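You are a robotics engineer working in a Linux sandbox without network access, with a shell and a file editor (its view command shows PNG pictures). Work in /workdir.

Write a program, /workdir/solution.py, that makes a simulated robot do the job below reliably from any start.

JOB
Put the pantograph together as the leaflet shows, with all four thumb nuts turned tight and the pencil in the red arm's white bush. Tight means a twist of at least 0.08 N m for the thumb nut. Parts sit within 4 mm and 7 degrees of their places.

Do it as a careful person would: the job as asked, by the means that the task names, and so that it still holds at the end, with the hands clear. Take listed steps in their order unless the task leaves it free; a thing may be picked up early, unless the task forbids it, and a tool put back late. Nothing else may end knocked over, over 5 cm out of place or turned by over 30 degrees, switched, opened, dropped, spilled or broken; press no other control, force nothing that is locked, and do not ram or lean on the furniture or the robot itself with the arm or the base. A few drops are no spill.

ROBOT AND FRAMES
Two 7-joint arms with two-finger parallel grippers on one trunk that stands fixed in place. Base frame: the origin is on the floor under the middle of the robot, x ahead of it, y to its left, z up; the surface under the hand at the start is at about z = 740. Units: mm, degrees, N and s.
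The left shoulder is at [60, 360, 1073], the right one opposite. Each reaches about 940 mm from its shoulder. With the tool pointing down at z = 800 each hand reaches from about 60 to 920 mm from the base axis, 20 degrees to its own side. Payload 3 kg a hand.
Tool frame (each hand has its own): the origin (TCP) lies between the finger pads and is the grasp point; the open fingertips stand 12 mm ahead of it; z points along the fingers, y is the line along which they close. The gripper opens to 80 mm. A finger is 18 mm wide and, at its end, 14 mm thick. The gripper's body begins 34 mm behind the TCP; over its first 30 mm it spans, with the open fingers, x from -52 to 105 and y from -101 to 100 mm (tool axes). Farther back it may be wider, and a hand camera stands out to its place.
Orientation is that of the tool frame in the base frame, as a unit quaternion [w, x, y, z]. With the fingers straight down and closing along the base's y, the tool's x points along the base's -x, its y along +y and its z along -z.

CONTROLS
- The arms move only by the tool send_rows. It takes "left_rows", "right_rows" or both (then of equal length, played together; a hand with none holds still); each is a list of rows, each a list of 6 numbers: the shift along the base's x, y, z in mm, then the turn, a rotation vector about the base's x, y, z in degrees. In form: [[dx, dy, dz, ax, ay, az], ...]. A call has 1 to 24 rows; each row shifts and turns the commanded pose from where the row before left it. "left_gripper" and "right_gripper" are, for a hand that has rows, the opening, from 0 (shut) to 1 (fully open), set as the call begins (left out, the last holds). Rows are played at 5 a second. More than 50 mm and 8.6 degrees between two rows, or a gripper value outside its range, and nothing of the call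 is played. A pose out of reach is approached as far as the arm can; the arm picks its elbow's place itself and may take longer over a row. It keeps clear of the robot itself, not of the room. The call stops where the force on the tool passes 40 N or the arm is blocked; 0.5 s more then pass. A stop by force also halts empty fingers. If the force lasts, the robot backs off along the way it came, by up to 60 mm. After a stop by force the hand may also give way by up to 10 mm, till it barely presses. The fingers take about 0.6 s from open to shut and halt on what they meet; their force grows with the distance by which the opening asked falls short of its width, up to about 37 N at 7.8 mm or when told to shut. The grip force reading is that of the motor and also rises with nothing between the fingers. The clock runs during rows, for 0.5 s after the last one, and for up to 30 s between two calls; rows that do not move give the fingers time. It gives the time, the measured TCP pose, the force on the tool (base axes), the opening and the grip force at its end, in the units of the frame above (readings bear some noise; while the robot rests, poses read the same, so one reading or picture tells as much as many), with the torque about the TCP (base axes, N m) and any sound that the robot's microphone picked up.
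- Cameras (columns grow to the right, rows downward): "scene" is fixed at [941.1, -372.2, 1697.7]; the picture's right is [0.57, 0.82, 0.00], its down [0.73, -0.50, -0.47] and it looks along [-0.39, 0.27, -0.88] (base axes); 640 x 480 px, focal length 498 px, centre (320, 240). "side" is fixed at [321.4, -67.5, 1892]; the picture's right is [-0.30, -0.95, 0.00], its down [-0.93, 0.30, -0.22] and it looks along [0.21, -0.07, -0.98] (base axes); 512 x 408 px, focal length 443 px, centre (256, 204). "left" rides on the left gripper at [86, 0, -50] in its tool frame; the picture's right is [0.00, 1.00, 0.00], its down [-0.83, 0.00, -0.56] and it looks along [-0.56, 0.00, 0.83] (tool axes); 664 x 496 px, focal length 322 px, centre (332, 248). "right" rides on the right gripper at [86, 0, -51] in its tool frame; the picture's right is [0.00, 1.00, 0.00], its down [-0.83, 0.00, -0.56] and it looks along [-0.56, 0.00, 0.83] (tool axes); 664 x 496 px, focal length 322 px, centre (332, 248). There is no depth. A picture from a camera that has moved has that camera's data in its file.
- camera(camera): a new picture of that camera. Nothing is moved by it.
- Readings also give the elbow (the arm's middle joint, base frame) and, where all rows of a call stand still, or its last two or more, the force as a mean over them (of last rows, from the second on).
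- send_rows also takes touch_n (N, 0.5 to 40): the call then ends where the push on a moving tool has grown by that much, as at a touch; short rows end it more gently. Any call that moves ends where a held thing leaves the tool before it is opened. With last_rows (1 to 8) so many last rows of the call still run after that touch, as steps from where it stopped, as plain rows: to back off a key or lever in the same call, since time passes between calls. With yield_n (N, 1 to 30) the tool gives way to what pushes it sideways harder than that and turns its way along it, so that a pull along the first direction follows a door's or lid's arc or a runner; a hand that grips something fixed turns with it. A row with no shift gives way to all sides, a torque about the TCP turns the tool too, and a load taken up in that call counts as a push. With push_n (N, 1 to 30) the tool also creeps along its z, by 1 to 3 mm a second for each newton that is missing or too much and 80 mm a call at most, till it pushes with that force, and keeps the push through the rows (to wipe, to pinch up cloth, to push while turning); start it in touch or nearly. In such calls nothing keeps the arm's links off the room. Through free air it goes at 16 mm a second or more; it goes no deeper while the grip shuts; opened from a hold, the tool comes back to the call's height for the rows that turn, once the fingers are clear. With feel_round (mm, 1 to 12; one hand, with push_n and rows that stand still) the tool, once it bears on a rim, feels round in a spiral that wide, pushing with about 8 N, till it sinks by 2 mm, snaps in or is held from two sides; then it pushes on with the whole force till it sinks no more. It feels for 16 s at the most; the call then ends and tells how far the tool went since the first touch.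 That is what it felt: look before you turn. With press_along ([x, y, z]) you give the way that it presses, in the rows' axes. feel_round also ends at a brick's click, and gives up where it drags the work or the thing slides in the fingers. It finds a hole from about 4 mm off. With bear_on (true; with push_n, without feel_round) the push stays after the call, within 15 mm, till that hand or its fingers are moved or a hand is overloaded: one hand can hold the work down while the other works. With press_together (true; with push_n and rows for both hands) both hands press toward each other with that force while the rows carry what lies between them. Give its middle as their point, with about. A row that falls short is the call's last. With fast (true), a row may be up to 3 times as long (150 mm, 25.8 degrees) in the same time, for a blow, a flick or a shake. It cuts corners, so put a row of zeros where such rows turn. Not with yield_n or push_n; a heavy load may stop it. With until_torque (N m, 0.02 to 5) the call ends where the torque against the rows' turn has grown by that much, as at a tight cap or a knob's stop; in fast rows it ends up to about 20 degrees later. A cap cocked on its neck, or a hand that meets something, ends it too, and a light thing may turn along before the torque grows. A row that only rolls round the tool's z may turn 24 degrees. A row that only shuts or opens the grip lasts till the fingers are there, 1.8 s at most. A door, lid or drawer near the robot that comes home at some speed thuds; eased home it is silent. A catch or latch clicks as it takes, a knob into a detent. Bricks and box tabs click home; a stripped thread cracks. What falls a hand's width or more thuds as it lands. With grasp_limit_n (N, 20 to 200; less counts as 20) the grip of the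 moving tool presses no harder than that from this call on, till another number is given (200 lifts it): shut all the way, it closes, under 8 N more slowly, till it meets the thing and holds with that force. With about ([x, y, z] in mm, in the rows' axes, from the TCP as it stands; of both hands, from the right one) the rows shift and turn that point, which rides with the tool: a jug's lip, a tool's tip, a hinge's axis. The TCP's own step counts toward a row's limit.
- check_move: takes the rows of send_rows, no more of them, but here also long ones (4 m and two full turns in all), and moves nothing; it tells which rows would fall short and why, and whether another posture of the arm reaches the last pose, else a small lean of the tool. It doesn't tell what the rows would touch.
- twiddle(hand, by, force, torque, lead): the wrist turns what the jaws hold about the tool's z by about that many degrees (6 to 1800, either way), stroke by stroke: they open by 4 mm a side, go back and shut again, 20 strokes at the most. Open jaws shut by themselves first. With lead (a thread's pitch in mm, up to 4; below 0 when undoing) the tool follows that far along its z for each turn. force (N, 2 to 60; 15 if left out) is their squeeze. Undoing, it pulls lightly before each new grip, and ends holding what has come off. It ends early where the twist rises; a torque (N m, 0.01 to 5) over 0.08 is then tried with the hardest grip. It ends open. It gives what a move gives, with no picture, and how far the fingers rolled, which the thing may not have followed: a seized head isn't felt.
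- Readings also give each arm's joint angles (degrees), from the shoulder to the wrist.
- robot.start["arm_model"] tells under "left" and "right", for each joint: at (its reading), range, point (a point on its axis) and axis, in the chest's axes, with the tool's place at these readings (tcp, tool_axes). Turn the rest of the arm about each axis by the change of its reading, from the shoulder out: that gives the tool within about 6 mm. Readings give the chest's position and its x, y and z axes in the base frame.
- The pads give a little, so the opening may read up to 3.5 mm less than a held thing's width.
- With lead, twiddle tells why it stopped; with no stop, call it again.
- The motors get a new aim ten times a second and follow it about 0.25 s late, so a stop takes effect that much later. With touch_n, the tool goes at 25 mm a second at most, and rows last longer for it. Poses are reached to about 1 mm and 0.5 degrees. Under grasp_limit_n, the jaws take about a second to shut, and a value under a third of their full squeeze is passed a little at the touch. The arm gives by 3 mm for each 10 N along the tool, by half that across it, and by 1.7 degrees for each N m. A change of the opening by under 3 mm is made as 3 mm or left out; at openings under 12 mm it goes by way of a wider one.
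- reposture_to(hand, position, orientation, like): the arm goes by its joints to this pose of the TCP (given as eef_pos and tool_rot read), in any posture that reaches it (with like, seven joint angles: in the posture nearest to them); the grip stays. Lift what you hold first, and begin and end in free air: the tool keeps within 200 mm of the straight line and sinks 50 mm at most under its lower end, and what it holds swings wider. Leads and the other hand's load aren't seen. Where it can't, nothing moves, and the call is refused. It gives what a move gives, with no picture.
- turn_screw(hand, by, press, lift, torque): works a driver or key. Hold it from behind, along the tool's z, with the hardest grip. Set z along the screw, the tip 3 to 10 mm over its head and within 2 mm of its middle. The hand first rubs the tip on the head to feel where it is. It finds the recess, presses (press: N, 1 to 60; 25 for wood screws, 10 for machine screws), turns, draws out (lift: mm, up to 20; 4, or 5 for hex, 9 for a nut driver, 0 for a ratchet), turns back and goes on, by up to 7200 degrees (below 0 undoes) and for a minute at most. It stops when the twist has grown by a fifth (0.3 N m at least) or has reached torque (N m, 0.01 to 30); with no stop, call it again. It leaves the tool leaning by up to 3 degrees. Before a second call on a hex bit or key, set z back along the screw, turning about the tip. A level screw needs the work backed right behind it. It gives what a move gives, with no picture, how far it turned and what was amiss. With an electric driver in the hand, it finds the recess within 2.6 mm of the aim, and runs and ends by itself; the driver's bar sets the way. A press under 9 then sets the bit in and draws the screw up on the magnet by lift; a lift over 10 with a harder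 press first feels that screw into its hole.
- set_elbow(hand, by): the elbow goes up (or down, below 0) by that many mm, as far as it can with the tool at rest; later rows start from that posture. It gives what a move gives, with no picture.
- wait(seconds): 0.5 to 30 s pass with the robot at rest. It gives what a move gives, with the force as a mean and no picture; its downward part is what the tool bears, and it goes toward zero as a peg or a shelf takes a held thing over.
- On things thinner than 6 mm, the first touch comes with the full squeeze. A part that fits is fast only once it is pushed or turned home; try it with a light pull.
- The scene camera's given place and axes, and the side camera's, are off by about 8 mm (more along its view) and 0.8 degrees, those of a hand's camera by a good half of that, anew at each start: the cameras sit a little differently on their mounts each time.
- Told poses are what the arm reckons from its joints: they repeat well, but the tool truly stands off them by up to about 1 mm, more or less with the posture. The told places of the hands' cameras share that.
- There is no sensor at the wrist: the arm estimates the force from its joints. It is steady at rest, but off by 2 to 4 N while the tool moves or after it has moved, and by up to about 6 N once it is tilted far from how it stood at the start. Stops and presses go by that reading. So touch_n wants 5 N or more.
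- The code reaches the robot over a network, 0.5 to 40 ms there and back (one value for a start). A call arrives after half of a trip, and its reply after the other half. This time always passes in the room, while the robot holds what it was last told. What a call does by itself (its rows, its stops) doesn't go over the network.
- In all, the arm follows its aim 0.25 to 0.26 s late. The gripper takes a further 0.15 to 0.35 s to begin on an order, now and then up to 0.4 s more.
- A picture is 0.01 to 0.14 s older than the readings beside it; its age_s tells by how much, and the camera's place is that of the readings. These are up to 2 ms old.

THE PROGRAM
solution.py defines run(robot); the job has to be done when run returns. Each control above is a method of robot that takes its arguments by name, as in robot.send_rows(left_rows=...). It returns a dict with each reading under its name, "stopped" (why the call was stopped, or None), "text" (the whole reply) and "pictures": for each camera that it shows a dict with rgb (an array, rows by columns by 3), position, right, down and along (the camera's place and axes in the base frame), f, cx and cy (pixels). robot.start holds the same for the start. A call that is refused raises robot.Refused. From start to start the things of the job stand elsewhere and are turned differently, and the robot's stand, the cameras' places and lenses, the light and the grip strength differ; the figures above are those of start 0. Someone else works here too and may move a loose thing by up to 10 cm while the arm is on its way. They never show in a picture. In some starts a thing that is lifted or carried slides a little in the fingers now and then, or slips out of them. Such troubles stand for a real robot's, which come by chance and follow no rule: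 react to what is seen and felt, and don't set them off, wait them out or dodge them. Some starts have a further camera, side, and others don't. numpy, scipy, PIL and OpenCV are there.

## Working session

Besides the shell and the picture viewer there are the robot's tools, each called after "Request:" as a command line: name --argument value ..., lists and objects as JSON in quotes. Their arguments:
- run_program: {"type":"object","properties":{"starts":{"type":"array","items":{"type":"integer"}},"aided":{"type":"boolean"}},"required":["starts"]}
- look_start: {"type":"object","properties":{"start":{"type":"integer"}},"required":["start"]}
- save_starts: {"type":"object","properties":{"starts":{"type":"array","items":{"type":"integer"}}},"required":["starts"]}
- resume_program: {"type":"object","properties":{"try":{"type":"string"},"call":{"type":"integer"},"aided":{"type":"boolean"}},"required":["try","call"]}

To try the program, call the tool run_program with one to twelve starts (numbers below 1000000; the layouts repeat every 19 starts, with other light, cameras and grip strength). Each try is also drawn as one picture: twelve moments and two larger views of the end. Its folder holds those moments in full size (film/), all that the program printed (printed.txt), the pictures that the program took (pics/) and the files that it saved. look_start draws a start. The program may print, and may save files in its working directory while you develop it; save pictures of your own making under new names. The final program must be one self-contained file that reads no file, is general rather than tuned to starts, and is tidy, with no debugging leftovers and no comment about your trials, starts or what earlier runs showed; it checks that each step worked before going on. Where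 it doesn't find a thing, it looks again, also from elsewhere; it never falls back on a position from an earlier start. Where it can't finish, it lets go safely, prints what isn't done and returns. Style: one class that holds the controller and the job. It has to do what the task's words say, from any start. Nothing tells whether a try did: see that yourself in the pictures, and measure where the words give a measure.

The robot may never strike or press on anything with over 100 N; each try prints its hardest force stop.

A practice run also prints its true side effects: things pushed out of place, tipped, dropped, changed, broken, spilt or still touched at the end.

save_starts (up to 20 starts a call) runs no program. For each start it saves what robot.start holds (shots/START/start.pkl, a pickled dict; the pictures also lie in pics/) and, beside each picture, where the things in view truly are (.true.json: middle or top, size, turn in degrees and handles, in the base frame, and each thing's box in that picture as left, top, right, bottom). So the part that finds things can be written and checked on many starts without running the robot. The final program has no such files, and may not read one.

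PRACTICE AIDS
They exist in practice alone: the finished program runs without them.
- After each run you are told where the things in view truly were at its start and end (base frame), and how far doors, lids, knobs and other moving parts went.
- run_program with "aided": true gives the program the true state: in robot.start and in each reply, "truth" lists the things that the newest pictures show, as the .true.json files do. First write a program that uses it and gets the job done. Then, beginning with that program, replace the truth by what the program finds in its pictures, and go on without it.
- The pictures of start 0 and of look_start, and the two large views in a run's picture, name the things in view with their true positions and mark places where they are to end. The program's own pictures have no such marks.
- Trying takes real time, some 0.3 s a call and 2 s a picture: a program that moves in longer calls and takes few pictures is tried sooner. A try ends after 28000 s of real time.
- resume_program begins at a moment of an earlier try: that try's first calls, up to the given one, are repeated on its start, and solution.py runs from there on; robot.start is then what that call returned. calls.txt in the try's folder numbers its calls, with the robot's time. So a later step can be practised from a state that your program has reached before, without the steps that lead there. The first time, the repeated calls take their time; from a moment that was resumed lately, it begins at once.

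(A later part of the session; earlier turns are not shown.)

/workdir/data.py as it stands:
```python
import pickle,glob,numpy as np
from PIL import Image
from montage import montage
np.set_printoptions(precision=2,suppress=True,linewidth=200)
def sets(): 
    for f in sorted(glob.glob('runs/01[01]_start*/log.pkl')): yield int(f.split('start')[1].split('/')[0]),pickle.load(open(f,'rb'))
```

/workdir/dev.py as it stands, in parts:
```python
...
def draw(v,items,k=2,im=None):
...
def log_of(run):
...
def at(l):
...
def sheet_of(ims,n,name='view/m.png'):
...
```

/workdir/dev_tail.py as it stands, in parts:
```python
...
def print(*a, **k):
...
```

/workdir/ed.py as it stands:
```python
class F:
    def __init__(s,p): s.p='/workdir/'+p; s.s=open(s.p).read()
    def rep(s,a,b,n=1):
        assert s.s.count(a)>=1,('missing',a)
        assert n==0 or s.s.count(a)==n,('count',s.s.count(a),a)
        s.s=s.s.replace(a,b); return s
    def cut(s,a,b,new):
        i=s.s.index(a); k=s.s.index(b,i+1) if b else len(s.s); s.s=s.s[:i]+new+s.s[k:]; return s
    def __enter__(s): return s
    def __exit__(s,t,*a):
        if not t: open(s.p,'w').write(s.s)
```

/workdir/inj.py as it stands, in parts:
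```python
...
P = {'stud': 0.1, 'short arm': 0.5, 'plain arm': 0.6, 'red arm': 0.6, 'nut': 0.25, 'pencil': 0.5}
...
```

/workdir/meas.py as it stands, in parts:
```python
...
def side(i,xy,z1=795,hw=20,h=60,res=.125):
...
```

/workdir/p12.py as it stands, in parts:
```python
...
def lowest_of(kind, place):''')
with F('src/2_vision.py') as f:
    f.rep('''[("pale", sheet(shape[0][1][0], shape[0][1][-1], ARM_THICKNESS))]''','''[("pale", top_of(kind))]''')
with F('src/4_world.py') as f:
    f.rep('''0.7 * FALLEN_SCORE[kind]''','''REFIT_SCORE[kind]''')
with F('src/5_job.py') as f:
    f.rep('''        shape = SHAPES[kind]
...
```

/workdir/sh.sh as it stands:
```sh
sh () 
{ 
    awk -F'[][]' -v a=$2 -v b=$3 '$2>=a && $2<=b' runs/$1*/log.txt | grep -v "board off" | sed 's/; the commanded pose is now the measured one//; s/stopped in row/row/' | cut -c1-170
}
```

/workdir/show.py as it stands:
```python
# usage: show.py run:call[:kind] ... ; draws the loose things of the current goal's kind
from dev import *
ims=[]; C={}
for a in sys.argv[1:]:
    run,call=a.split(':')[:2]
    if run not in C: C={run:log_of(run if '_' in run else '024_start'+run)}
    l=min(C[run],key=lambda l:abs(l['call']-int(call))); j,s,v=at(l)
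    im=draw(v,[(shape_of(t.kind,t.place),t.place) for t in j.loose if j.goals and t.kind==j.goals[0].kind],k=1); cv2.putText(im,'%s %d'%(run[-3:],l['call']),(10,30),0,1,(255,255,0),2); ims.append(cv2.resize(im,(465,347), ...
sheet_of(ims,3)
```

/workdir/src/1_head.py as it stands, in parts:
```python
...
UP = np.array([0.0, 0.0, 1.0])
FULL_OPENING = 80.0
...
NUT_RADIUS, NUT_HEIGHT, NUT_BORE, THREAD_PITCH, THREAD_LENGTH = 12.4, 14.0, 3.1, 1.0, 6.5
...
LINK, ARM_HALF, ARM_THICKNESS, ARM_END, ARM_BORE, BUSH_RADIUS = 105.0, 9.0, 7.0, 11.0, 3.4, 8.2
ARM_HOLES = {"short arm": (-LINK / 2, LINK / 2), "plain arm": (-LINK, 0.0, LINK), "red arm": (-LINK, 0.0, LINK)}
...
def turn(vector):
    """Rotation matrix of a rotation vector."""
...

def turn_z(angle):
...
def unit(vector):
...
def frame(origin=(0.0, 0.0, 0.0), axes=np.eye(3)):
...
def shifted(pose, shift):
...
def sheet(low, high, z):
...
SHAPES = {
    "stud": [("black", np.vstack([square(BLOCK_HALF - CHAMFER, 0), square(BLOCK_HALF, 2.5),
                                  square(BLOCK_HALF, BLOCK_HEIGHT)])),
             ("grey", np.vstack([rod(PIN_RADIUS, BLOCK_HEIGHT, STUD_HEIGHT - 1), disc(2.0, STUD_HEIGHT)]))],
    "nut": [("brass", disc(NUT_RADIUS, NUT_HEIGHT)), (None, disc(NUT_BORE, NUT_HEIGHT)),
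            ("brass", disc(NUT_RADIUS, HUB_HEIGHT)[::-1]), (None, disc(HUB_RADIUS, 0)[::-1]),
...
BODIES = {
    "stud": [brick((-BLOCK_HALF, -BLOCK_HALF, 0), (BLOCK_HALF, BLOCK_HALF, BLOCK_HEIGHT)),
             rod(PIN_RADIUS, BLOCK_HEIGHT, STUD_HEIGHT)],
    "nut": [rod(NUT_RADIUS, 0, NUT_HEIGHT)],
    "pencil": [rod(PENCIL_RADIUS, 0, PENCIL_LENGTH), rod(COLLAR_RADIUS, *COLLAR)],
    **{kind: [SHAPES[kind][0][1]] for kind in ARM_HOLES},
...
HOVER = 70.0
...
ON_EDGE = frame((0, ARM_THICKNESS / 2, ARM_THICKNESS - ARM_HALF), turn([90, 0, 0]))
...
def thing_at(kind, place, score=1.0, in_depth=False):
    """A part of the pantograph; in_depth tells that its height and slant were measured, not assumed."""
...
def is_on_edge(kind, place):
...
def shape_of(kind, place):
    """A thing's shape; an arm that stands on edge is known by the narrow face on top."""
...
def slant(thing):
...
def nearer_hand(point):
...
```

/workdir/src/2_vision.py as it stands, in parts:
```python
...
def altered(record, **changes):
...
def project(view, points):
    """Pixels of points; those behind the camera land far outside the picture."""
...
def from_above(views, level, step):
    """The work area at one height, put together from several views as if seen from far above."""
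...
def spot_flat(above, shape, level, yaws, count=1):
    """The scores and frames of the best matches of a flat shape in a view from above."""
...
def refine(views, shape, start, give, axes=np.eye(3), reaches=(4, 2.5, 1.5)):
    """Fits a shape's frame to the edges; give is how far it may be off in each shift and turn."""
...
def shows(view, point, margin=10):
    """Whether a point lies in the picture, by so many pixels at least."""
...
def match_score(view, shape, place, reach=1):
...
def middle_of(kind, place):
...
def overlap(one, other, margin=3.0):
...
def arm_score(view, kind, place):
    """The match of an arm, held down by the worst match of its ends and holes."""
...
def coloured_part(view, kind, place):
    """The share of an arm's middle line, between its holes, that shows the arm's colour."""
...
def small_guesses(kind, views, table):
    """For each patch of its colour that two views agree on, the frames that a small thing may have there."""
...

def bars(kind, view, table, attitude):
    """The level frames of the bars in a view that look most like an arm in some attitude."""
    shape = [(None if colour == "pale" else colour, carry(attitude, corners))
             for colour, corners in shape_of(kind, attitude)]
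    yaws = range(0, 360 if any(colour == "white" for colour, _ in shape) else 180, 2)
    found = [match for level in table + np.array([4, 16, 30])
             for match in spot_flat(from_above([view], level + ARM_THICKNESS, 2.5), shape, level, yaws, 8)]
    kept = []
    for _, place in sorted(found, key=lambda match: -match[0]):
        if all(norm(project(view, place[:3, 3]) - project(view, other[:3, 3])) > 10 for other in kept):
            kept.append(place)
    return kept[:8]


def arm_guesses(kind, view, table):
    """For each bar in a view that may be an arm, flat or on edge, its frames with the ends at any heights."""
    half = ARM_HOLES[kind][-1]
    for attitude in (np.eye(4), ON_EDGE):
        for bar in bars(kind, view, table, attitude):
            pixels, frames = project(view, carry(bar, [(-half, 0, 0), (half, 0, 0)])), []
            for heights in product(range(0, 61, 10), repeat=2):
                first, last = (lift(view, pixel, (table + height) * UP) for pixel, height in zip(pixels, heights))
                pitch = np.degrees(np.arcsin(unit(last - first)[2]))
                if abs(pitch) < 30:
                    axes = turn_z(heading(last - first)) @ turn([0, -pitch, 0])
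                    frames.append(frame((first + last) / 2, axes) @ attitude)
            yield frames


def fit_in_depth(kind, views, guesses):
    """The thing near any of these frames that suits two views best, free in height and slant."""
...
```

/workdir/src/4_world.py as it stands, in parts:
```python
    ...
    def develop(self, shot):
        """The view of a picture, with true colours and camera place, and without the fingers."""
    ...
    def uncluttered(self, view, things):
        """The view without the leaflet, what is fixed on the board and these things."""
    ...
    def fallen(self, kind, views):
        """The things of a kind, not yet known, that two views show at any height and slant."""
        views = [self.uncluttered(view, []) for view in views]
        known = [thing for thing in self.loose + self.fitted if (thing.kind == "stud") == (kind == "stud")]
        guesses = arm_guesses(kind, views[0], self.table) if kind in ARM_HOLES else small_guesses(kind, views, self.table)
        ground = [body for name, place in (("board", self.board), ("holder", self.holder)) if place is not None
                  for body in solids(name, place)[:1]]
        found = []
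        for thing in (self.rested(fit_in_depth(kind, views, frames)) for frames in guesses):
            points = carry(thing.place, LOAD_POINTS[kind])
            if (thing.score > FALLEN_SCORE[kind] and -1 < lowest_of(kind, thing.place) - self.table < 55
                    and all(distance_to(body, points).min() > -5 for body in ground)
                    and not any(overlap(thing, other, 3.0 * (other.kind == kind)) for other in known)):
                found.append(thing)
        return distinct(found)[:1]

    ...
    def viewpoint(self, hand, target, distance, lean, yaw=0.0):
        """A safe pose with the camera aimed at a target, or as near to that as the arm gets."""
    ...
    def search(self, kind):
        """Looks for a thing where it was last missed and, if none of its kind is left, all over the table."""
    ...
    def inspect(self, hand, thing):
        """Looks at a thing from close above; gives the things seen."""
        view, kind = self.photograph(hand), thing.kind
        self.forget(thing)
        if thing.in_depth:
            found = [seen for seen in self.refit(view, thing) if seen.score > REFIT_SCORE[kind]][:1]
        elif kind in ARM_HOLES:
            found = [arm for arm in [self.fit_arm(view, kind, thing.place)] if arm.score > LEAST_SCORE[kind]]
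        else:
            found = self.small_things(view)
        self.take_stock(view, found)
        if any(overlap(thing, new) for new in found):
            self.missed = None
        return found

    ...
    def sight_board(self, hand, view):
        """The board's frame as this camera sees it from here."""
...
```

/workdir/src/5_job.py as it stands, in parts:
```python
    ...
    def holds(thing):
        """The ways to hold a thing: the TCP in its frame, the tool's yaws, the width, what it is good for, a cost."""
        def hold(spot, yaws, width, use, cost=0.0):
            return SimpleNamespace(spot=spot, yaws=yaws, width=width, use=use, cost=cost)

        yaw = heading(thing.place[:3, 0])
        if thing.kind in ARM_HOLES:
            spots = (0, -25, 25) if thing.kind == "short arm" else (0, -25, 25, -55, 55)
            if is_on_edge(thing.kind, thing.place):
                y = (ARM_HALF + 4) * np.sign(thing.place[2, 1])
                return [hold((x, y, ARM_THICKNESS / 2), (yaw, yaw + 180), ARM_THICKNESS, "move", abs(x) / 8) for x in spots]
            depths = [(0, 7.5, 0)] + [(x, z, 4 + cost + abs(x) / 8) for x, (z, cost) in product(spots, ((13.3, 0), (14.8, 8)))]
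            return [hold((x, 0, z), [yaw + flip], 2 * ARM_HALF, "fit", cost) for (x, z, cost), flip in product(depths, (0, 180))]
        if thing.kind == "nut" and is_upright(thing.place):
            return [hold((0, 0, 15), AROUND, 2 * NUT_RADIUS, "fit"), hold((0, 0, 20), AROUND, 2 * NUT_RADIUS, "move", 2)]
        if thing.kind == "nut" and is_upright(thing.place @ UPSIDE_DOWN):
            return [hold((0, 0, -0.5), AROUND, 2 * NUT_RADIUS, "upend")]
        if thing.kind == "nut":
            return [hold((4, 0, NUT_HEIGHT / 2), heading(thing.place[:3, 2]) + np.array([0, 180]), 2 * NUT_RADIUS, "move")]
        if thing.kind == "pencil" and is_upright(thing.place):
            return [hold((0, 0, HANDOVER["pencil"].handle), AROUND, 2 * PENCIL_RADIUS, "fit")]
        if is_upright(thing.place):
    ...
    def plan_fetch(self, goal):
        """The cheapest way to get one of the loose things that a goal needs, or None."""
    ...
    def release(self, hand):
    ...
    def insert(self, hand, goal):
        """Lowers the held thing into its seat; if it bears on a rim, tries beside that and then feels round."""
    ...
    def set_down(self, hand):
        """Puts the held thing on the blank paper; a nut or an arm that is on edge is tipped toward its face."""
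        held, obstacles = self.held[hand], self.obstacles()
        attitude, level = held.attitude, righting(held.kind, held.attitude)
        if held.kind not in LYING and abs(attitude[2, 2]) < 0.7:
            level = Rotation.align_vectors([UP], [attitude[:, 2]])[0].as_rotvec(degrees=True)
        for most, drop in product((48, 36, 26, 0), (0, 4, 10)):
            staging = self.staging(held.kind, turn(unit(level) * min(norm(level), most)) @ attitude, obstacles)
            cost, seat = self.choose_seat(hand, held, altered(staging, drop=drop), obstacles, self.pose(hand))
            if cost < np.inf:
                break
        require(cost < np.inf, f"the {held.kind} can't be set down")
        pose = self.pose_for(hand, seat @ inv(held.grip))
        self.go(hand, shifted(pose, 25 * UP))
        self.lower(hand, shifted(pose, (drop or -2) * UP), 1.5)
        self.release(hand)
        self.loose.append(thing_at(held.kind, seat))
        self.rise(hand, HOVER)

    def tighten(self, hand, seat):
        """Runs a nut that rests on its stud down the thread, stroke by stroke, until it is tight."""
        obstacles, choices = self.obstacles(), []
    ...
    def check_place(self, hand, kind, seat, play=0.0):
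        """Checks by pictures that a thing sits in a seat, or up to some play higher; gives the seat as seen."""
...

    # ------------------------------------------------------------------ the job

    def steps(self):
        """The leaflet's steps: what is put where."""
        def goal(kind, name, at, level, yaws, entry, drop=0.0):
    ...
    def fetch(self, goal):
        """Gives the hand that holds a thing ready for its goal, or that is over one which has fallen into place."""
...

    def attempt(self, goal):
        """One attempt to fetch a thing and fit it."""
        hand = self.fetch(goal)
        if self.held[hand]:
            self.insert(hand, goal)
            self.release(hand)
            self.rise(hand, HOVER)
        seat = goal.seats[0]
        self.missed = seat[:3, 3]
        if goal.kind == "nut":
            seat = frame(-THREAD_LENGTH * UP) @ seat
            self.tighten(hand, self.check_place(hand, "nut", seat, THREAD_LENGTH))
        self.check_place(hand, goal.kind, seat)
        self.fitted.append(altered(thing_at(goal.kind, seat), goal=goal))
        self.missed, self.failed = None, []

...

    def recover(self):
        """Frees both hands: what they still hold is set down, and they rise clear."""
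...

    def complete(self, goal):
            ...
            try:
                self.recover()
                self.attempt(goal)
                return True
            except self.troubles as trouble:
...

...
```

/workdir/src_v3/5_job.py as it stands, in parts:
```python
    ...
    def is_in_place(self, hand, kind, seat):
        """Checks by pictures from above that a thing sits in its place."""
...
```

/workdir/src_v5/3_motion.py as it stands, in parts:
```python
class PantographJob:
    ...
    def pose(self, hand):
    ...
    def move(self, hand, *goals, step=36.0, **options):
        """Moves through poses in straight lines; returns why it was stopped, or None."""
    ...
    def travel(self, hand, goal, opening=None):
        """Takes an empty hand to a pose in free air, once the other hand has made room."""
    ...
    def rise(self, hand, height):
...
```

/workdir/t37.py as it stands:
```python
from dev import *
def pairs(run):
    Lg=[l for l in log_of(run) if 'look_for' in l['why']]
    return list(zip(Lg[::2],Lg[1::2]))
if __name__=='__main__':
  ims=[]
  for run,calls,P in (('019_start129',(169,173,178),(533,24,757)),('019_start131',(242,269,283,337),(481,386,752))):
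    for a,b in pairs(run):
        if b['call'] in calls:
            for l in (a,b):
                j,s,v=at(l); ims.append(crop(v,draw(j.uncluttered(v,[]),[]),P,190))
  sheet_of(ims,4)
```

View /workdir/view/m.png

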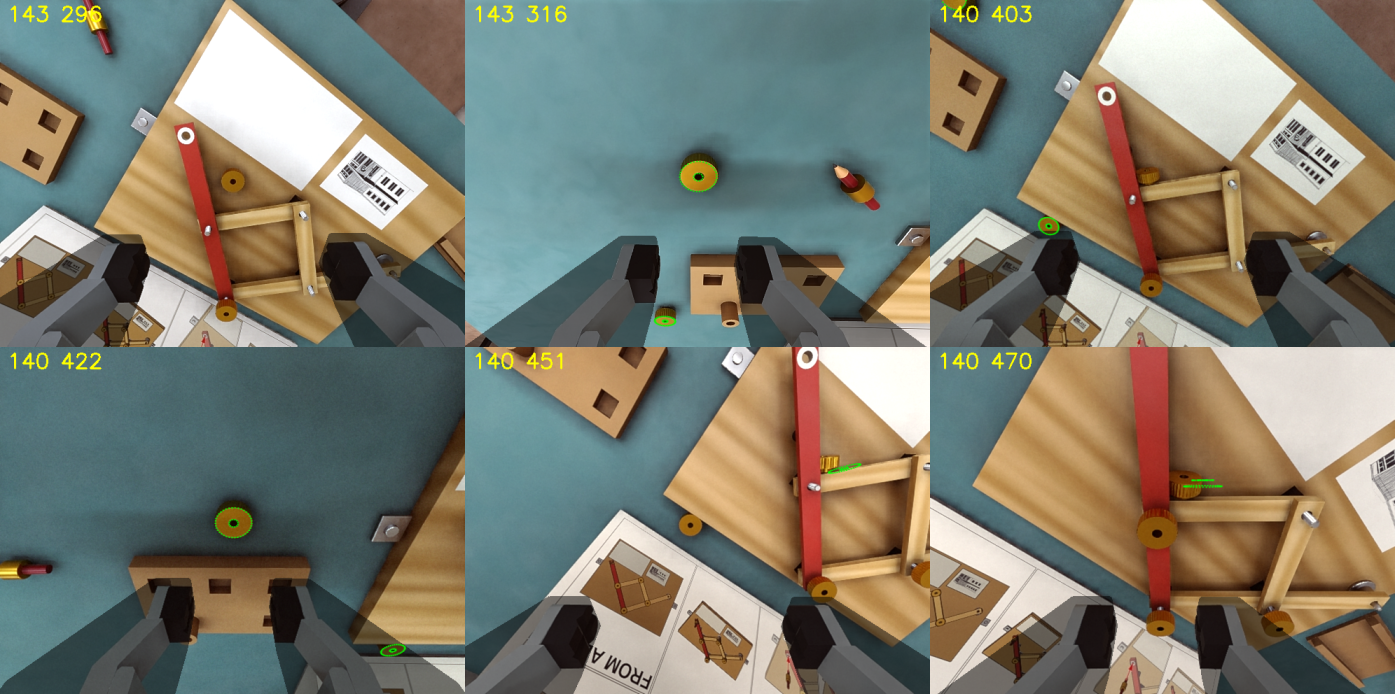

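```bash
cd /workdir && python - <<'EOF'
import glob,re,collections
import numpy as np
C=collections.Counter(); n=0; rows=[]
for f in sorted(glob.glob('runs/0*/log.txt')):
    L=open(f).read().split('\n')
    if not any('board [' in l for l in L): continue
    n+=1; lastdrop=-99; g=None; closed=0
    for i,l in enumerate(L):
        m=re.match(r'\[(\d+)\]',l)
        if not m: continue
        c=int(m.group(1))
        if 'DROP' in l: lastdrop=c
        if ' grasp ' in l: g=np.array(re.search(r'\[\s*([-\d.]+)\s+([-\d.]+)',l[6:]).groups(),float)
        if ' closed ' in l: closed=c
        if 'slipped' in l and c-lastdrop>4:
            kind=re.search(r'the (\w+( arm)?) slipped',l).group(1); C[kind]+=1
            lk=[re.search(r'LOOK [a-z ]+\[\s*([-\d.]+)\s+([-\d.]+)',x) for x in L[i:i+8]]; lk=[x for x in lk if x]
            d=np.linalg.norm(np.array(lk[0].groups(),float)-g) if lk and g is not None else -1
            rows.append((kind,c-closed,round(d)))
print(n,C)
for k in C: print(k,sorted((a,b) for kk,a,b in rows if kk==k))
EOF
```

```text
65 Counter({'stud': 13, 'nut': 7, 'red arm': 2, 'plain arm': 1, 'pencil': 1, 'short arm': 1})
stud [(1, 0), (2, -1), (2, -1), (2, 101), (2, 109), (2, 113), (2, 141), (2, 143), (2, 178), (2, 189), (2, 221), (2, 352), (3, 294)]
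plain arm [(1, 0)]
nut [(1, 0), (1, 1), (1, 1), (1, 1), (1, 1), (1, 1), (2, 97)]
red arm [(1, 1), (2, 60)]
pencil [(1, 1)]
short arm [(1, 0)]
```

```bash
cd /workdir && source sh.sh && sh 024_start142 132 143 | grep -v "set_elbow\|grip ch" | cut -c1-130; sh 024_start144 196 420 | grep "FALLEN\|grasp\|Done" | cut -c1-120 | head -16; sh 024_start139 443 510 | grep -v "set_elbow\|grip ch\|LOOK" | cut -c1-130; python - <<'EOF'
from dev import *
for r,a,b in (('139',443,510),('142',132,143),('144',240,300)): print([(l['call'],l['why'][-3][:4]) for l in log_of('024_start'+r) if a<l['call']<b])
EOF
```

```text
[132] DROP plain arm [633.9 274.1 843.9 -22.6  16.3 -35.8]
[134] the long plain arm: the plain arm slipped out of the fingers
[139]   234s FALLEN plain arm [648.1 295.  751.7   7.8  -2.7 155.7] slant 6 score 0.68
[139]   234s LOOK plain arm [634.6 273.7 844.4] ((15, -35), (15, 35)) True
[139] the long plain arm: no plain arm can be gripped
[143]   257s FALLEN plain arm [648.2 294.8 751.8   8.1  -2.2 155.8] slant 6 score 0.64
[143]   257s LOOK plain arm [648.5 294.8 755.2] ((15, -35), (15, 35)) True
[143] the long plain arm: no plain arm can be gripped
[212]   431s grasp short arm left [381.5 403.  762.5   0.   -0.  -34.3] fit w 18.0 29.0 cost 5.0 score 0.93 J3 -38
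[231] Done: the lower short arm
[234]   463s grasp red arm left [405.6 439.8 763.1   0.   -0.  -34.3] fit w 18.0 29.0 cost 5.9 score 0.91 J3 -48
[253] Done: the red arm
[348]   987s FALLEN short arm [544.8 164.6 775.7  42.3 100.7 100.5] slant 0 score 0.43
[443] DROP pencil [ 610.9 -151.4  823.8    0.    -0.    58.9]
[445] the pencil in the bush: the pencil slipped out of the fingers
[446]    SOUND 446 thud, thud
[447]    SOUND 447 thud
[467]   848s FALLEN pencil [ 709.4 -101.8  779.5   -7.   -49.1  -17.9] slant 41 score 0.46
[473]   858s FALLEN pencil [783.7 -14.5 782.3   8.5 -52.4  21.2] slant 37 score 0.41
[475]   864s grasp pencil right [745.2 -27.8 820.8   5.3 -14.   20.7] move w 7.6 18.6 cost 17.7 score 0.29 J3 9
[478]   869s lowered, left 0.2 [ 0.7  0.1 -0.  -0.1 -0.1] F [-1.1, -0.5, -0.2] 
[479] the pencil in the bush: the fingers did not close on the pencil
[501]   921s FALLEN pencil [ 701.6 -113.   779.9  -17.2  -46.2  -41.5] slant 42 score 0.36
[503]   927s grasp pencil right [674.8 -91.  819.6   0.   -0.  -42.3] move w 7.6 18.6 cost 16.6 score 0.26 J3 -1
[505]   932s lowered, left -0.3 [ 0.3  0.4  0.  -0.5  0.2] F [0.1, -1.0, 0.3] 
[506] the pencil in the bush: the fingers did not close on the pencil
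[(449, 'look'), (451, 'look'), (453, 'look'), (455, 'look'), (457, 'look'), (459, 'look'), (461, 'look'), (463, 'look'), (465, 'look'), (467, 'look'), (469, 'insp'), (471, 'look'), (473, 'look'), (475, 'insp'), (483, 'look'), (485, 'look'), (487, 'look'), (489, 'look'), (491, 'look'), (493, 'look'), (495, 'look'), (497, 'look'), (499, 'look'), (501, 'look'), (503, 'insp')]
[(137, 'look'), (139, 'look'), (141, 'look')]
[(244, 'brin'), (253, 'chec'), (256, 'look'), (258, 'look'), (260, 'look'), (262, 'look'), (264, 'look'), (266, 'look'), (268, 'look'), (270, 'look'), (272, 'look'), (274, 'look'), (276, 'look'), (278, 'look'), (282, 'look'), (285, 'look'), (287, 'look'), (289, 'look'), (291, 'look'), (293, 'look'), (295, 'look'), (297, 'look'), (299, 'look')]
```

```bash
cd /workdir && python show.py 142:137 142:139 139:451 139:475 144:256 135:305; cat > t45.py <<'EOF'
from t37 import *
np.set_printoptions(precision=0,suppress=True,linewidth=200)
for run,T,calls in (('135',(550,38,763),range(186,200)),('144',(494,333,759),range(195,212))):
    for a,b in pairs('024_start'+run):
        if b['call'] not in calls: continue
        j,s,v0=at(a); v1=j.develop(at(b)[1]); kind='short arm'
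        views=[j.uncluttered(v,[]) for v in (v0,v1)]
        R=[]
        for fr in arm_guesses(kind,views[0],j.table):
            t=fit_in_depth(kind,views,fr); R.append(t)
        Tt=np.array(T if run=='144' else (0,0,0))
        R.sort(key=lambda t:-t.score)
        print(run,b['call'],' | '.join('%s%s sl%d %.2f (%.2f %.2f)'%(middle_of(kind,t.place),' E'*int(is_on_edge(kind,t.place)),slant(t),t.score,np.mean([arm_score(v,kind,t.place) for v in views]),np.mean([coloured_part(v,kind,t.place) for v in views])) for t in R[:4]),flush=True)
EOF
python t45.py
```

```text
135 192 [645. 188. 763.] E sl1 0.69 (0.73 0.99) | [645. 188. 763.] E sl1 0.69 (0.73 0.99) | [725. 165. 769.] sl2 0.21 (0.21 0.98) | [725. 166. 769.] sl2 0.20 (0.20 0.98)
144 201 [381. 403. 759.] sl0 0.70 (0.94 1.00) | [574. 167. 770.] sl1 0.28 (0.28 0.90) | [406. 308. 749.] sl18 0.20 (0.20 0.98) | [350. 197. 758.] sl23 0.19 (0.19 1.00)
144 205 [381. 402. 760.] sl0 0.70 (0.92 1.00) | [381. 402. 760.] sl0 0.70 (0.93 1.00) | [509. 239. 766.] sl32 0.17 (0.17 0.95) | [510. 333. 751.] sl13 0.15 (0.15 0.50)
144 209 [381. 403. 759.] sl0 0.63 (0.77 0.98) | [407. 308. 749.] sl18 0.24 (0.24 0.98) | [575. 166. 770.] sl1 0.21 (0.21 0.93) | [455.  82. 759.] sl13 0.20 (0.20 0.98)
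```

View /workdir/view/m.png

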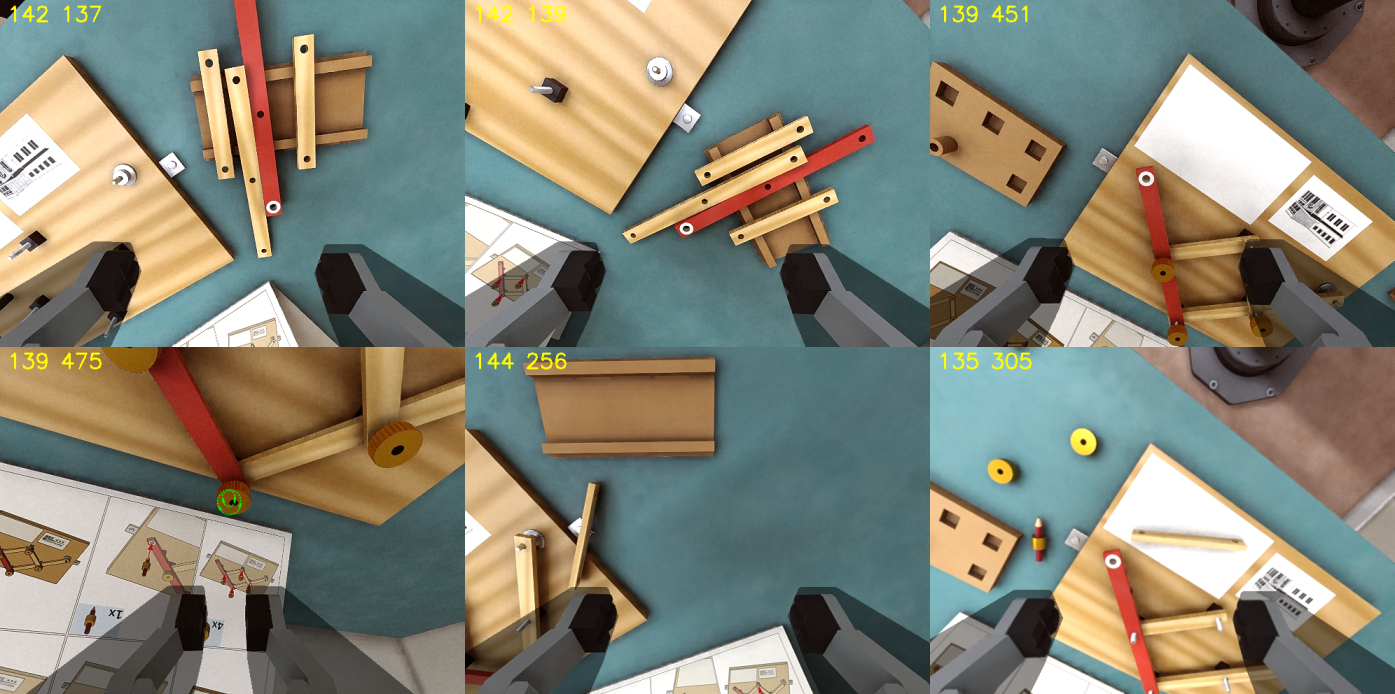

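```bash
cd /workdir && source sh.sh && sh 024_start135 187 225 | grep -v "set_elbow\|grip ch" | cut -c1-130 | head -12; cat > t46.py <<'EOF'
from t37 import *
np.set_printoptions(precision=0,suppress=True,linewidth=200)
run=sys.argv[1]; T=np.array({'135':(550,38,763),'144':(494,333,759)}[run]); n=0
for a,b in pairs('024_start'+run):
    if b['call']<{'135':204,'144':195}[run]: continue
    j,s,v0=at(a); v1=j.develop(at(b)[1]); kind='short arm'
    if not (shows(v0,T,60) and shows(v1,T,60)): continue
    views=[j.uncluttered(v,[]) for v in (v0,v1)]
    hid=j.uncluttered(v0,[t for t in j.loose+j.fitted if t.kind in ARM_HOLES])
    out=[]
    for vv in (views[0],hid):
        B=bars(kind,vv,j.table,ON_EDGE); d=[norm(project(v0,x[:3,3])-project(v0,T)) for x in B]
        out.append('rank %d d %.0f'%(np.argmin(d),min(d)))
    yaw={'135':-61,'144':-50}[run]
    G=[frame(T,turn_z(yaw+dy)@turn([0,p,0]))@frame(-3.5*UP)@frame((0,3.5,-3.5+7-0),turn([90,0,0]))@frame(-3.5*UP)@frame((0,0,3.5))for p in (-8,-4,0,4,8) for dy in (-1,0,1)]
    G=[frame(T-middle_of(kind,g))@g for g in G]
    t=fit_in_depth(kind,views,G)
    print(b['call'],out,'truth fit',middle_of(kind,t.place),'sl %d'%slant(t),'%.2f'%t.score,['%.2f/%.2f/%.2f'%(match_score(v,shape_of(kind,t.place),t.place),arm_score(v,kind,t.place),coloured_part(v,kind,t.place)) for v in views],flush=True)
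    n+=1
    if n>6: break
EOF
(python t46.py 135 > a.out &  python t46.py 144 > b.out; wait); cat a.out b.out
```

```text
[187] the lower short arm: the short arm slipped out of the fingers
[192]   360s FALLEN short arm [642.6 185.2 763.7  42.4 100.3 100.3] slant 0 score 0.69
[192]   360s LOOK short arm [658.9 221.7 832.9] ((15, -35), (15, 35)) True
[194]   376s grasp short arm left [644.6 188.2 776.7   0.   -0.  -45.7] move w 7.0 18.0 cost 14.8 score 0.92 J3 11
[196]   380s lowered, left 0.1 [ 0.4  0.3  0.2 -0.1  0.2] F [0.7, 0.2, 1.8] 
[197]   381s closed 6.5 27.1
[198]   383s set down left
[200]   389s lowered, left -0.0 [ 0.2 -0.9  0.  -0.   0.1] F [2.1, -0.1, 2.4] 
[208]   399s LOOK short arm [546.8  37.8 764.4] ((15, -35), (15, 35)) False
[212]   421s LOOK short arm [546.8  37.8 764.4] ((35, 0), (0, 0)) False
[216]   446s LOOK short arm [546.8  37.8 764.4] ((20, -70), (20, 70)) False
[218]   469s grasp short arm left [703.3 474.7 762.7   0.   -0.  -21.7] fit w 18.0 29.0 cost 3.1 score 0.92 J3 -3
208 ['rank 2 d 76', 'rank 5 d 56'] truth fit [550.  38. 762.] sl 3 0.52 ['0.75/0.55/0.89', '0.69/0.49/0.97']
212 ['rank 3 d 8', 'rank 3 d 8'] truth fit [550.  38. 763.] sl 0 0.30 ['0.71/0.51/0.60', '0.75/0.31/0.84']
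216 ['rank 6 d 12', 'rank 4 d 12'] truth fit [549.  37. 762.] sl 8 0.32 ['0.70/0.50/0.67', '0.73/0.53/0.56']
287 ['rank 2 d 69', 'rank 0 d 69'] truth fit [551.  56. 762.] sl 23 -0.16 ['0.18/-0.02/0.85', '0.53/-0.30/0.00']
305 ['rank 6 d 58', 'rank 5 d 58'] truth fit [549.  38. 764.] sl 1 0.45 ['0.70/0.49/0.83', '0.61/0.41/0.95']
325 ['rank 3 d 9', 'rank 3 d 9'] truth fit [549.  37. 765.] sl 1 0.44 ['0.62/0.42/0.85', '0.66/0.46/0.90']
329 ['rank 4 d 62', 'rank 4 d 62'] truth fit [550.  38. 764.] sl 0 0.33 ['0.68/0.44/0.73', '0.74/0.22/0.85']
201 ['rank 1 d 112', 'rank 0 d 121'] truth fit [494. 334. 759.] sl 9 0.68 ['0.86/0.66/1.00', '0.89/0.69/1.00']
205 ['rank 0 d 115', 'rank 0 d 115'] truth fit [494. 334. 760.] sl 9 0.54 ['0.84/0.50/1.00', '0.90/0.58/1.00']
209 ['rank 5 d 120', 'rank 6 d 89'] truth fit [494. 334. 760.] sl 9 0.61 ['0.79/0.54/1.00', '0.88/0.68/1.00']
258 ['rank 2 d 119', 'rank 2 d 119'] truth fit [494. 335. 759.] sl 9 0.46 ['0.65/0.45/1.00', '0.77/0.46/1.00']
262 ['rank 7 d 98', 'rank 7 d 98'] truth fit [494. 334. 759.] sl 9 0.54 ['0.84/0.52/1.00', '0.90/0.56/1.00']
266 ['rank 7 d 116', 'rank 7 d 2'] truth fit [494. 335. 758.] sl 9 0.66 ['0.86/0.66/1.00', '0.89/0.66/1.00']
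270 ['rank 4 d 206', 'rank 4 d 206'] truth fit [492. 332. 762.] sl 10 0.43 ['0.53/0.33/1.00', '0.88/0.53/1.00']
```

```bash
cd /workdir && cat > p13.py <<'EOF'
from ed import F
with F('src/2_vision.py') as f:
    f.cut('def bars(kind, view, table, attitude):','def arm_guesses(','''def bar_shapes(kind, attitude):
    """What an arm looks like from above; on edge it shows more or less of its side."""
    colour, half = "red" if kind == "red arm" else None, ARM_HOLES[kind][-1] + ARM_END
    if not is_on_edge(kind, attitude):
        return [[(colour, BODIES[kind][0])] + SHAPES[kind][1:]]
    return [[(colour, sheet((-half, -width), (half, width), ARM_THICKNESS))]
            + [(None, sheet((end - 0.01, 1 - width), (end + 0.01, width - 1), ARM_THICKNESS)) for end in (-half, half)]
            for width in (4, 6.5, 9.5)]


def bars(kind, view, table, attitude):
    """The level frames of the bars in a view that look most like an arm in some attitude."""
    yaws = range(0, 360 if kind == "red arm" and not is_on_edge(kind, attitude) else 180, 2)
    found = []
    for level in table + np.array([4, 16, 30]):
        above = from_above([view], level + ARM_THICKNESS, 2.5)
        found += [match for shape in bar_shapes(kind, attitude) for match in spot_flat(above, shape, level, yaws, 8)]
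    kept = []
    for _, place in sorted(found, key=lambda match: -match[0]):
        if all(norm(project(view, place[:3, 3]) - project(view, other[:3, 3])) > 10 for other in kept):
            kept.append(place)
    return kept[:8]


''')
EOF
python p13.py; (python t46.py 135 > a.out &  python t46.py 144 > b.out; wait); cut -c1-45 a.out b.out
```

```text
208 ['rank 4 d 0', 'rank 4 d 0'] truth fit [5
212 ['rank 3 d 4', 'rank 3 d 4'] truth fit [5
216 ['rank 3 d 94', 'rank 7 d 1'] truth fit [
287 ['rank 0 d 125', 'rank 4 d 161'] truth fi
305 ['rank 1 d 123', 'rank 2 d 201'] truth fi
325 ['rank 3 d 2', 'rank 1 d 2'] truth fit [5
329 ['rank 5 d 4', 'rank 2 d 4'] truth fit [5
201 ['rank 0 d 2', 'rank 0 d 2'] truth fit [4
205 ['rank 3 d 137', 'rank 5 d 172'] truth fi
209 ['rank 7 d 11', 'rank 3 d 11'] truth fit 
258 ['rank 2 d 19', 'rank 2 d 19'] truth fit 
262 ['rank 4 d 22', 'rank 4 d 22'] truth fit 
266 ['rank 7 d 227', 'rank 6 d 102'] truth fi
270 ['rank 6 d 132', 'rank 5 d 132'] truth fi
```

```bash
cd /workdir && cat > t47.py <<'EOF'
from t37 import *
ims=[]
for run,calls in (('144',(205,266,258)),('135',(305,216,325))):
    for a,b in pairs('024_start'+run):
        if b['call'] in calls:
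            j,s,v0=at(a); hid=j.uncluttered(v0,[t for t in j.loose+j.fitted if t.kind in ARM_HOLES])
            B=bars('short arm',hid,j.table,ON_EDGE)
            im=draw(hid,[(bar_shapes('short arm',ON_EDGE)[1],x) for x in B],k=1); ims.append(cv2.resize(im,(465,347),interpolation=cv2.INTER_AREA))
sheet_of(ims,3)
EOF
python t47.py
```

```text
(no output)
```

View /workdir/view/m.png

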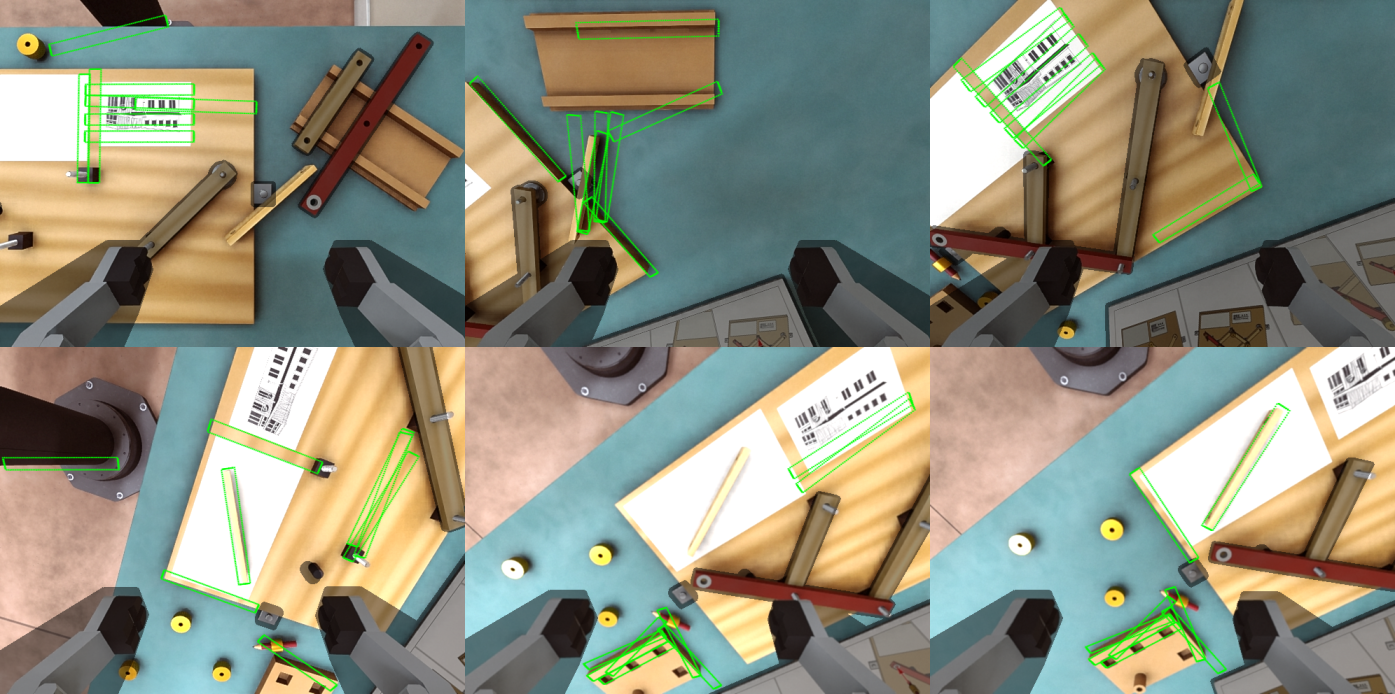

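```bash
cd /workdir && python - <<'EOF'
from ed import F
with F('src/2_vision.py') as f:
    f.rep('''spot_flat(above, shape, level, yaws, 8)]
''','''spot_flat(above, shape, level, yaws, 25)]
''')
    f.rep('''        if all(norm(project(view, place[:3, 3]) - project(view, other[:3, 3])) > 10 for other in kept):
''','''        is_new = all(norm(project(view, place[:3, 3]) - project(view, other[:3, 3])) > 10 for other in kept)
        if is_new and coloured_part(view, kind, place) > 0.6:
''')
with F('src/4_world.py') as f:
    f.rep('''        guesses = arm_guesses(kind, views[0], self.table) if kind in ARM_HOLES else small_guesses(kind, views, self.table)
''','''        guesses = (arm_guesses(kind, self.uncluttered(views[0], [thing for thing in self.fitted if thing.kind in ARM_HOLES]), self.table)
                   if kind in ARM_HOLES else small_guesses(kind, views, self.table))
''')
EOF
(python t46.py 135 > a.out &  python t46.py 144 > b.out; wait); cut -c1-45 a.out b.out
```

```text
208 ['rank 1 d 0', 'rank 1 d 0'] truth fit [5
212 ['rank 6 d 3', 'rank 6 d 3'] truth fit [5
216 ['rank 6 d 1', 'rank 5 d 1'] truth fit [5
287 ['rank 2 d 102', 'rank 2 d 103'] truth fi
305 ['rank 0 d 123', 'rank 4 d 2'] truth fit 
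325 ['rank 3 d 2', 'rank 1 d 2'] truth fit [5
329 ['rank 3 d 4', 'rank 1 d 4'] truth fit [5
201 ['rank 0 d 2', 'rank 0 d 2'] truth fit [4
205 ['rank 3 d 2', 'rank 4 d 9'] truth fit [4
209 ['rank 5 d 3', 'rank 1 d 11'] truth fit [
258 ['rank 0 d 46', 'rank 0 d 46'] truth fit 
262 ['rank 1 d 8', 'rank 1 d 8'] truth fit [4
266 ['rank 7 d 196', 'rank 7 d 5'] truth fit 
270 ['rank 5 d 126', 'rank 3 d 126'] truth fi
```

```bash
cd /workdir && cat > p14.py <<'EOF'
from ed import F
with F('src/4_world.py') as f:
    f.cut('''        guesses = (arm_guesses(''','''        ground = [''','''        if kind in ARM_HOLES:
            fitted_arms = [thing for thing in self.fitted if thing.kind in ARM_HOLES]
            guesses = arm_guesses(kind, self.uncluttered(views[0], fitted_arms), self.table)
        else:
            guesses = small_guesses(kind, views, self.table)
''')
    f.rep('''overlap(thing, other, 3.0 * (other.kind == kind))''','''overlap(thing, other, 3.0 * (other.kind in (kind, "nut")))''')
with F('src/5_job.py') as f:
    f.rep('''            spots = (0, -25, 25) if thing.kind == "short arm" else (0, -25, 25, -55, 55)
''','''            spots = (0, -25, 25, -50, 50) if thing.kind == "short arm" else (0, -25, 25, -55, 55, -90, 90)
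''')
    f.rep('''            return [hold((x, 0, z), [yaw + flip], 2 * ARM_HALF, "fit", cost) for (x, z, cost), flip in product(depths, (0, 180))]
''','''            return [hold((x, 0, z), [yaw + flip], 2 * ARM_HALF, "fit" if abs(x) < spots[-1] else "move", cost)
                    for (x, z, cost), flip in product(depths, (0, 180))]
''')
    f.rep('''        self.release(hand)
        self.loose.append(thing_at(held.kind, seat))
''','''        self.release(hand)
        if is_on_edge(held.kind, attitude):
            topple = -14 * unit(seat[:3, 2] * (1, 1, 0))
            self.move(hand, shifted(self.pose(hand), topple + 4 * UP), step=3, touch_n=6)
        self.loose.append(thing_at(held.kind, seat))
''')
    f.rep('''    # ------------------------------------------------------------------ the job
''','''    def is_in_place(self, kind, seat):
        """Goes to look whether a thing sits in a seat."""
        hand = nearer_hand(seat[:3, 3])
        with suppress(*self.troubles):
            self.travel(hand, self.viewpoint(hand, seat[:3, 3], 190, 10), FULL_OPENING)
            self.check_place(hand, kind, seat)
            return True
        return False

    # ------------------------------------------------------------------ the job
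''')
    f.cut('''    def attempt(self, goal):''','''    def recover(self):''','''    def fit(self, goal):
        """Fetches a thing, fits it and checks it; gives its frame."""
        seat = goal.seats[0]
        was_lost_there = self.missed is not None and norm((self.missed - seat[:3, 3])[:2]) < 60
        if was_lost_there and goal.kind not in ("stud", "nut") and self.is_in_place(goal.kind, seat):
            return seat
        hand = self.fetch(goal)
        if self.held[hand]:
            self.insert(hand, goal)
            self.release(hand)
            self.rise(hand, HOVER)
        self.missed = seat[:3, 3]
        if goal.kind == "nut":
            seat = frame(-THREAD_LENGTH * UP) @ seat
            self.tighten(hand, self.check_place(hand, "nut", seat, THREAD_LENGTH))
        self.check_place(hand, goal.kind, seat)
        return seat

    def review(self):
        """Puts any arm that is no longer on its studs back among the goals."""
        for arm in self.fitted[-2::-1]:
            if arm.kind in ARM_HOLES and not self.is_in_place(arm.kind, arm.place):
                print(f"{arm.goal.name}: it has come off its studs")
                self.fitted, self.missed = [other for other in self.fitted if other is not arm], arm.place[:3, 3]
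                self.goals.insert(0, arm.goal)

''')
    f.rep('''                self.attempt(goal)
''','''                self.fitted.append(altered(thing_at(goal.kind, self.fit(goal)), goal=goal))
                self.missed, self.failed = None, []
''')
EOF
python p14.py && cat > t48.py <<'EOF'
from t37 import *
np.set_printoptions(precision=0,suppress=True,linewidth=200)
J=[]
S=pickle.load(open('set_pairs.pkl','rb'))
for i in (3,9,15,28,30,56,57,62,83,84,85,87,88,97,114,115,123): J.append(('p%d'%i,S[i][1],S[i][2],[x['centre'] for x in S[i][3]]))
for run,calls in (('019_start116',(164,196,229)),('019_start127',(182,)),('019_start128',(137,)),('019_start117',(125,)),('019_start118',(119,203)),('019_start126',(140,186,247)),('019_start129',(116,169,173,178)),('019_start130',(141,193,232)),('019_start131',(188,242,269,283)),('024_start144',(201,205,209,262,266)),('024_start135',(192,208,212,305,325))):
    J+=[(run[-3:],a,b,None) for a,b in pairs(run) if b['call'] in calls]
for name,a,b,T in J[int(sys.argv[1])::2]:
    j,s,v0=at(a); v1=j.develop(at(b)[1]); kind=j.goals[0].kind; t0=time.time()
    F=j.fallen(kind,[v0,v1])
    print(name,b['call'],kind[:5],T or '',' '.join('%s%s sl%d %.2f'%(middle_of(kind,t.place),' E'*int(is_on_edge(kind,t.place)),slant(t),t.score) for t in F),'%ds'%(time.time()-t0),flush=True)
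EOF
(python t48.py 0 > a.out &  python t48.py 1 > b.out; wait); cat a.out b.out | sort
```

```text
116 164 plain  [706. 384. 766.] sl3 0.69 16s
116 196 short  [668. 352. 746.] sl16 0.70 10s
116 229 red a  [701. 101. 782.] E sl1 0.70 21s
117 125 plain  [496. 200. 758.] sl0 0.59 19s
118 119 plain  [544. 143. 758.] sl0 0.69 19s
118 203 short  [543. 239. 761.] sl0 0.70 14s
126 140 plain  [618. 344. 757.] sl27 0.63 20s
126 186 short  [582. 288. 758.] sl0 0.41 13s
126 247 short  [658. 400. 758.] sl13 0.70 13s
127 182 plain  [581.  97. 764.] E sl0 0.70 15s
128 137 plain  [586. 288. 763.] E sl4 0.67 19s
129 116 plain  [584. 102. 757.] sl0 0.55 21s
129 169 short  [532.  24. 757.] sl0 0.67 14s
129 173 short  [531.  24. 757.] sl0 0.63 12s
129 178 short  [532.  24. 757.] sl0 0.60 14s
130 141 plain  [612. 236. 758.] sl0 0.55 20s
130 193 red a  [572.  69. 776.] sl3 0.68 26s
130 232 short  [543. 208. 771.] sl13 0.63 14s
131 188 short  [480. 387. 751.] E sl34 0.51 12s
131 242 short   14s
131 269 short  [479. 387. 751.] sl26 0.70 14s
131 283 short   14s
135 192 short   14s
135 208 short  [550.  38. 764.] E sl0 0.52 14s
135 212 short   13s
135 305 short   14s
135 325 short   14s
144 201 short  [494. 334. 759.] E sl9 0.68 14s
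144 205 short  [494. 334. 760.] E sl9 0.54 14s
144 209 short  [494. 334. 760.] E sl9 0.61 14s
144 262 short   13s
144 266 short  [494. 335. 759.] E sl9 0.66 15s
p114 119 plain [[585.0, 300.0, 762.0]] [586. 299. 767.] sl24 0.68 19s
p115 154 short [[527.0, 218.0, 757.0]] [528. 218. 759.] sl0 0.64 10s
p123 164 short [[497.0, 204.0, 757.0]] [496. 205. 758.] sl0 0.61 9s
p15 354 short   15s
p28 119 plain [[521.0, 296.0, 758.0]] [521. 297. 759.] E sl5 0.64 18s
p3 250 short [[687.0, 352.0, 749.0]] [687. 351. 750.] E sl0 0.70 14s
p30 172 short [[457.0, 73.0, 763.0]] [568. 262. 767.] E sl8 0.40 13s
p56 123 plain [[599.0, 226.0, 757.0]] [599. 226. 758.] sl0 0.58 17s
p57 134 plain [[596.0, 232.0, 757.0]] [597. 232. 758.] sl0 0.53 13s
p62 242 red a [[575.0, 177.0, 778.0]] [576. 179. 778.] E sl14 0.67 12s
p83 123 plain [[634.0, 172.0, 757.0]] [634. 172. 757.] sl0 0.61 13s
p84 164 short [[599.0, -7.0, 783.0]] [598.  -7. 781.] sl11 0.53 12s
p85 187 short [[497.0, -61.0, 757.0]] [495. -61. 757.] sl0 0.70 13s
p87 242 red a [[611.0, 51.0, 777.0]] [611.  51. 777.] sl1 0.68 33s
p88 277 short [[575.0, 101.0, 769.0]] [575. 101. 769.] sl10 0.54 15s
p9 329 short [[687.0, 352.0, 749.0]] [687. 351. 750.] E sl0 0.67 15s
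p97 198 red a [[599.0, 112.0, 777.0]] [600. 112. 777.] sl16 0.70 21s
```

```bash
cd /workdir && cat > t49.py <<'EOF'
from dev import *
np.set_printoptions(precision=1,suppress=True,linewidth=200)
# 142: plan with end grips
L=log_of('024_start142'); a,b=[l for l in L if l['call'] in (137,139)]
j,s,v0=at(a); v1=j.develop(at(b)[1]); j.loose+=j.fallen('plain arm',[v0,v1]); t0=time.time(); p=j.plan_fetch(j.goals[0]); print(p and (p.use,p.hand,p.pose,p.cost),time.time()-t0)
# pencil check on empty / filled bush
def score(j,s,v):
    seat=j.sight_board(s.hand,v)@inv(j.board)@j.steps()[-1].seats[0]; out=0
    for reaches in ((3,2),(6,3,2)):
        p=refine([v],SHAPES['pencil'],seat,(0.4,0.4,3,1,1,0.5),reaches=reaches)
        if norm((p-seat)[:3,3])<4: out=max(out,match_score(v,SHAPES['pencil'],p))
    return out
N=[];P=[]
for run in ('024_start139','024_start140','024_start145','024_start137','018_start95','018_start96','018_start100','018_start101','018_start102','018_start103','018_start104','024_start143','024_start136','024_start138'):
    n=0
    for l in log_of(run):
        st=pickle.loads(l['state']); k=len(st['fitted'])
        if k<8 or any(st['held'].values()): continue
        j,s,v=at(l); c=j.steps()[-1].seats[0][:3,3]
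        if not shows(v,c+30*UP,40) or norm(v.camera[:3,3]-c)>300: continue
        if k<12 and n<8: N.append(score(j,s,v)); n+=1
        elif k==12 and run[:3]=='018' and l['why'][-3]=='check_place': P.append(score(j,s,v))
        elif k==12 and (run[-3:],l['call']//20) in (('143',18),('143',19),('136',20),('138',25),('138',26)): print(run,l['call'],l['why'][-3],'%.2f'%score(j,s,v),end='; ')
print('\nneg',len(N),np.sort(N)[-8:].round(2).tolist(),'pos',np.sort(P).round(2).tolist())
EOF
python t49.py
```

```text
('move', 'left', array([731.1, 257.8, 755.7,   0. ,  -0. , -24. ]), np.float64(31.899799915508574)) 0.5197386741638184
024_start143 378 look_for 0.20; 024_start143 380 look_for 0.20; 024_start143 382 look_for 0.21; 024_start143 384 look_for 0.04; 024_start143 387 inspect 0.03; 024_start143 390 look_for 0.15; 024_start143 392 look_for 0.22; 024_start143 395 inspect 0.00; 024_start143 397 look_for 0.04; 024_start143 399 look_for 0.06; 024_start136 405 look_for 0.10; 024_start136 407 look_for 0.23; 024_start138 521 look_for 0.64; 024_start138 524 look_for 0.50; 024_start138 527 inspect 0.43; 024_start138 528 check_place 0.41; 
neg 54 [0.18, 0.18, 0.18, 0.18, 0.19, 0.22, 0.23, 0.36] pos [0.4, 0.41, 0.43, 0.43, 0.44, 0.45, 0.5]
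```

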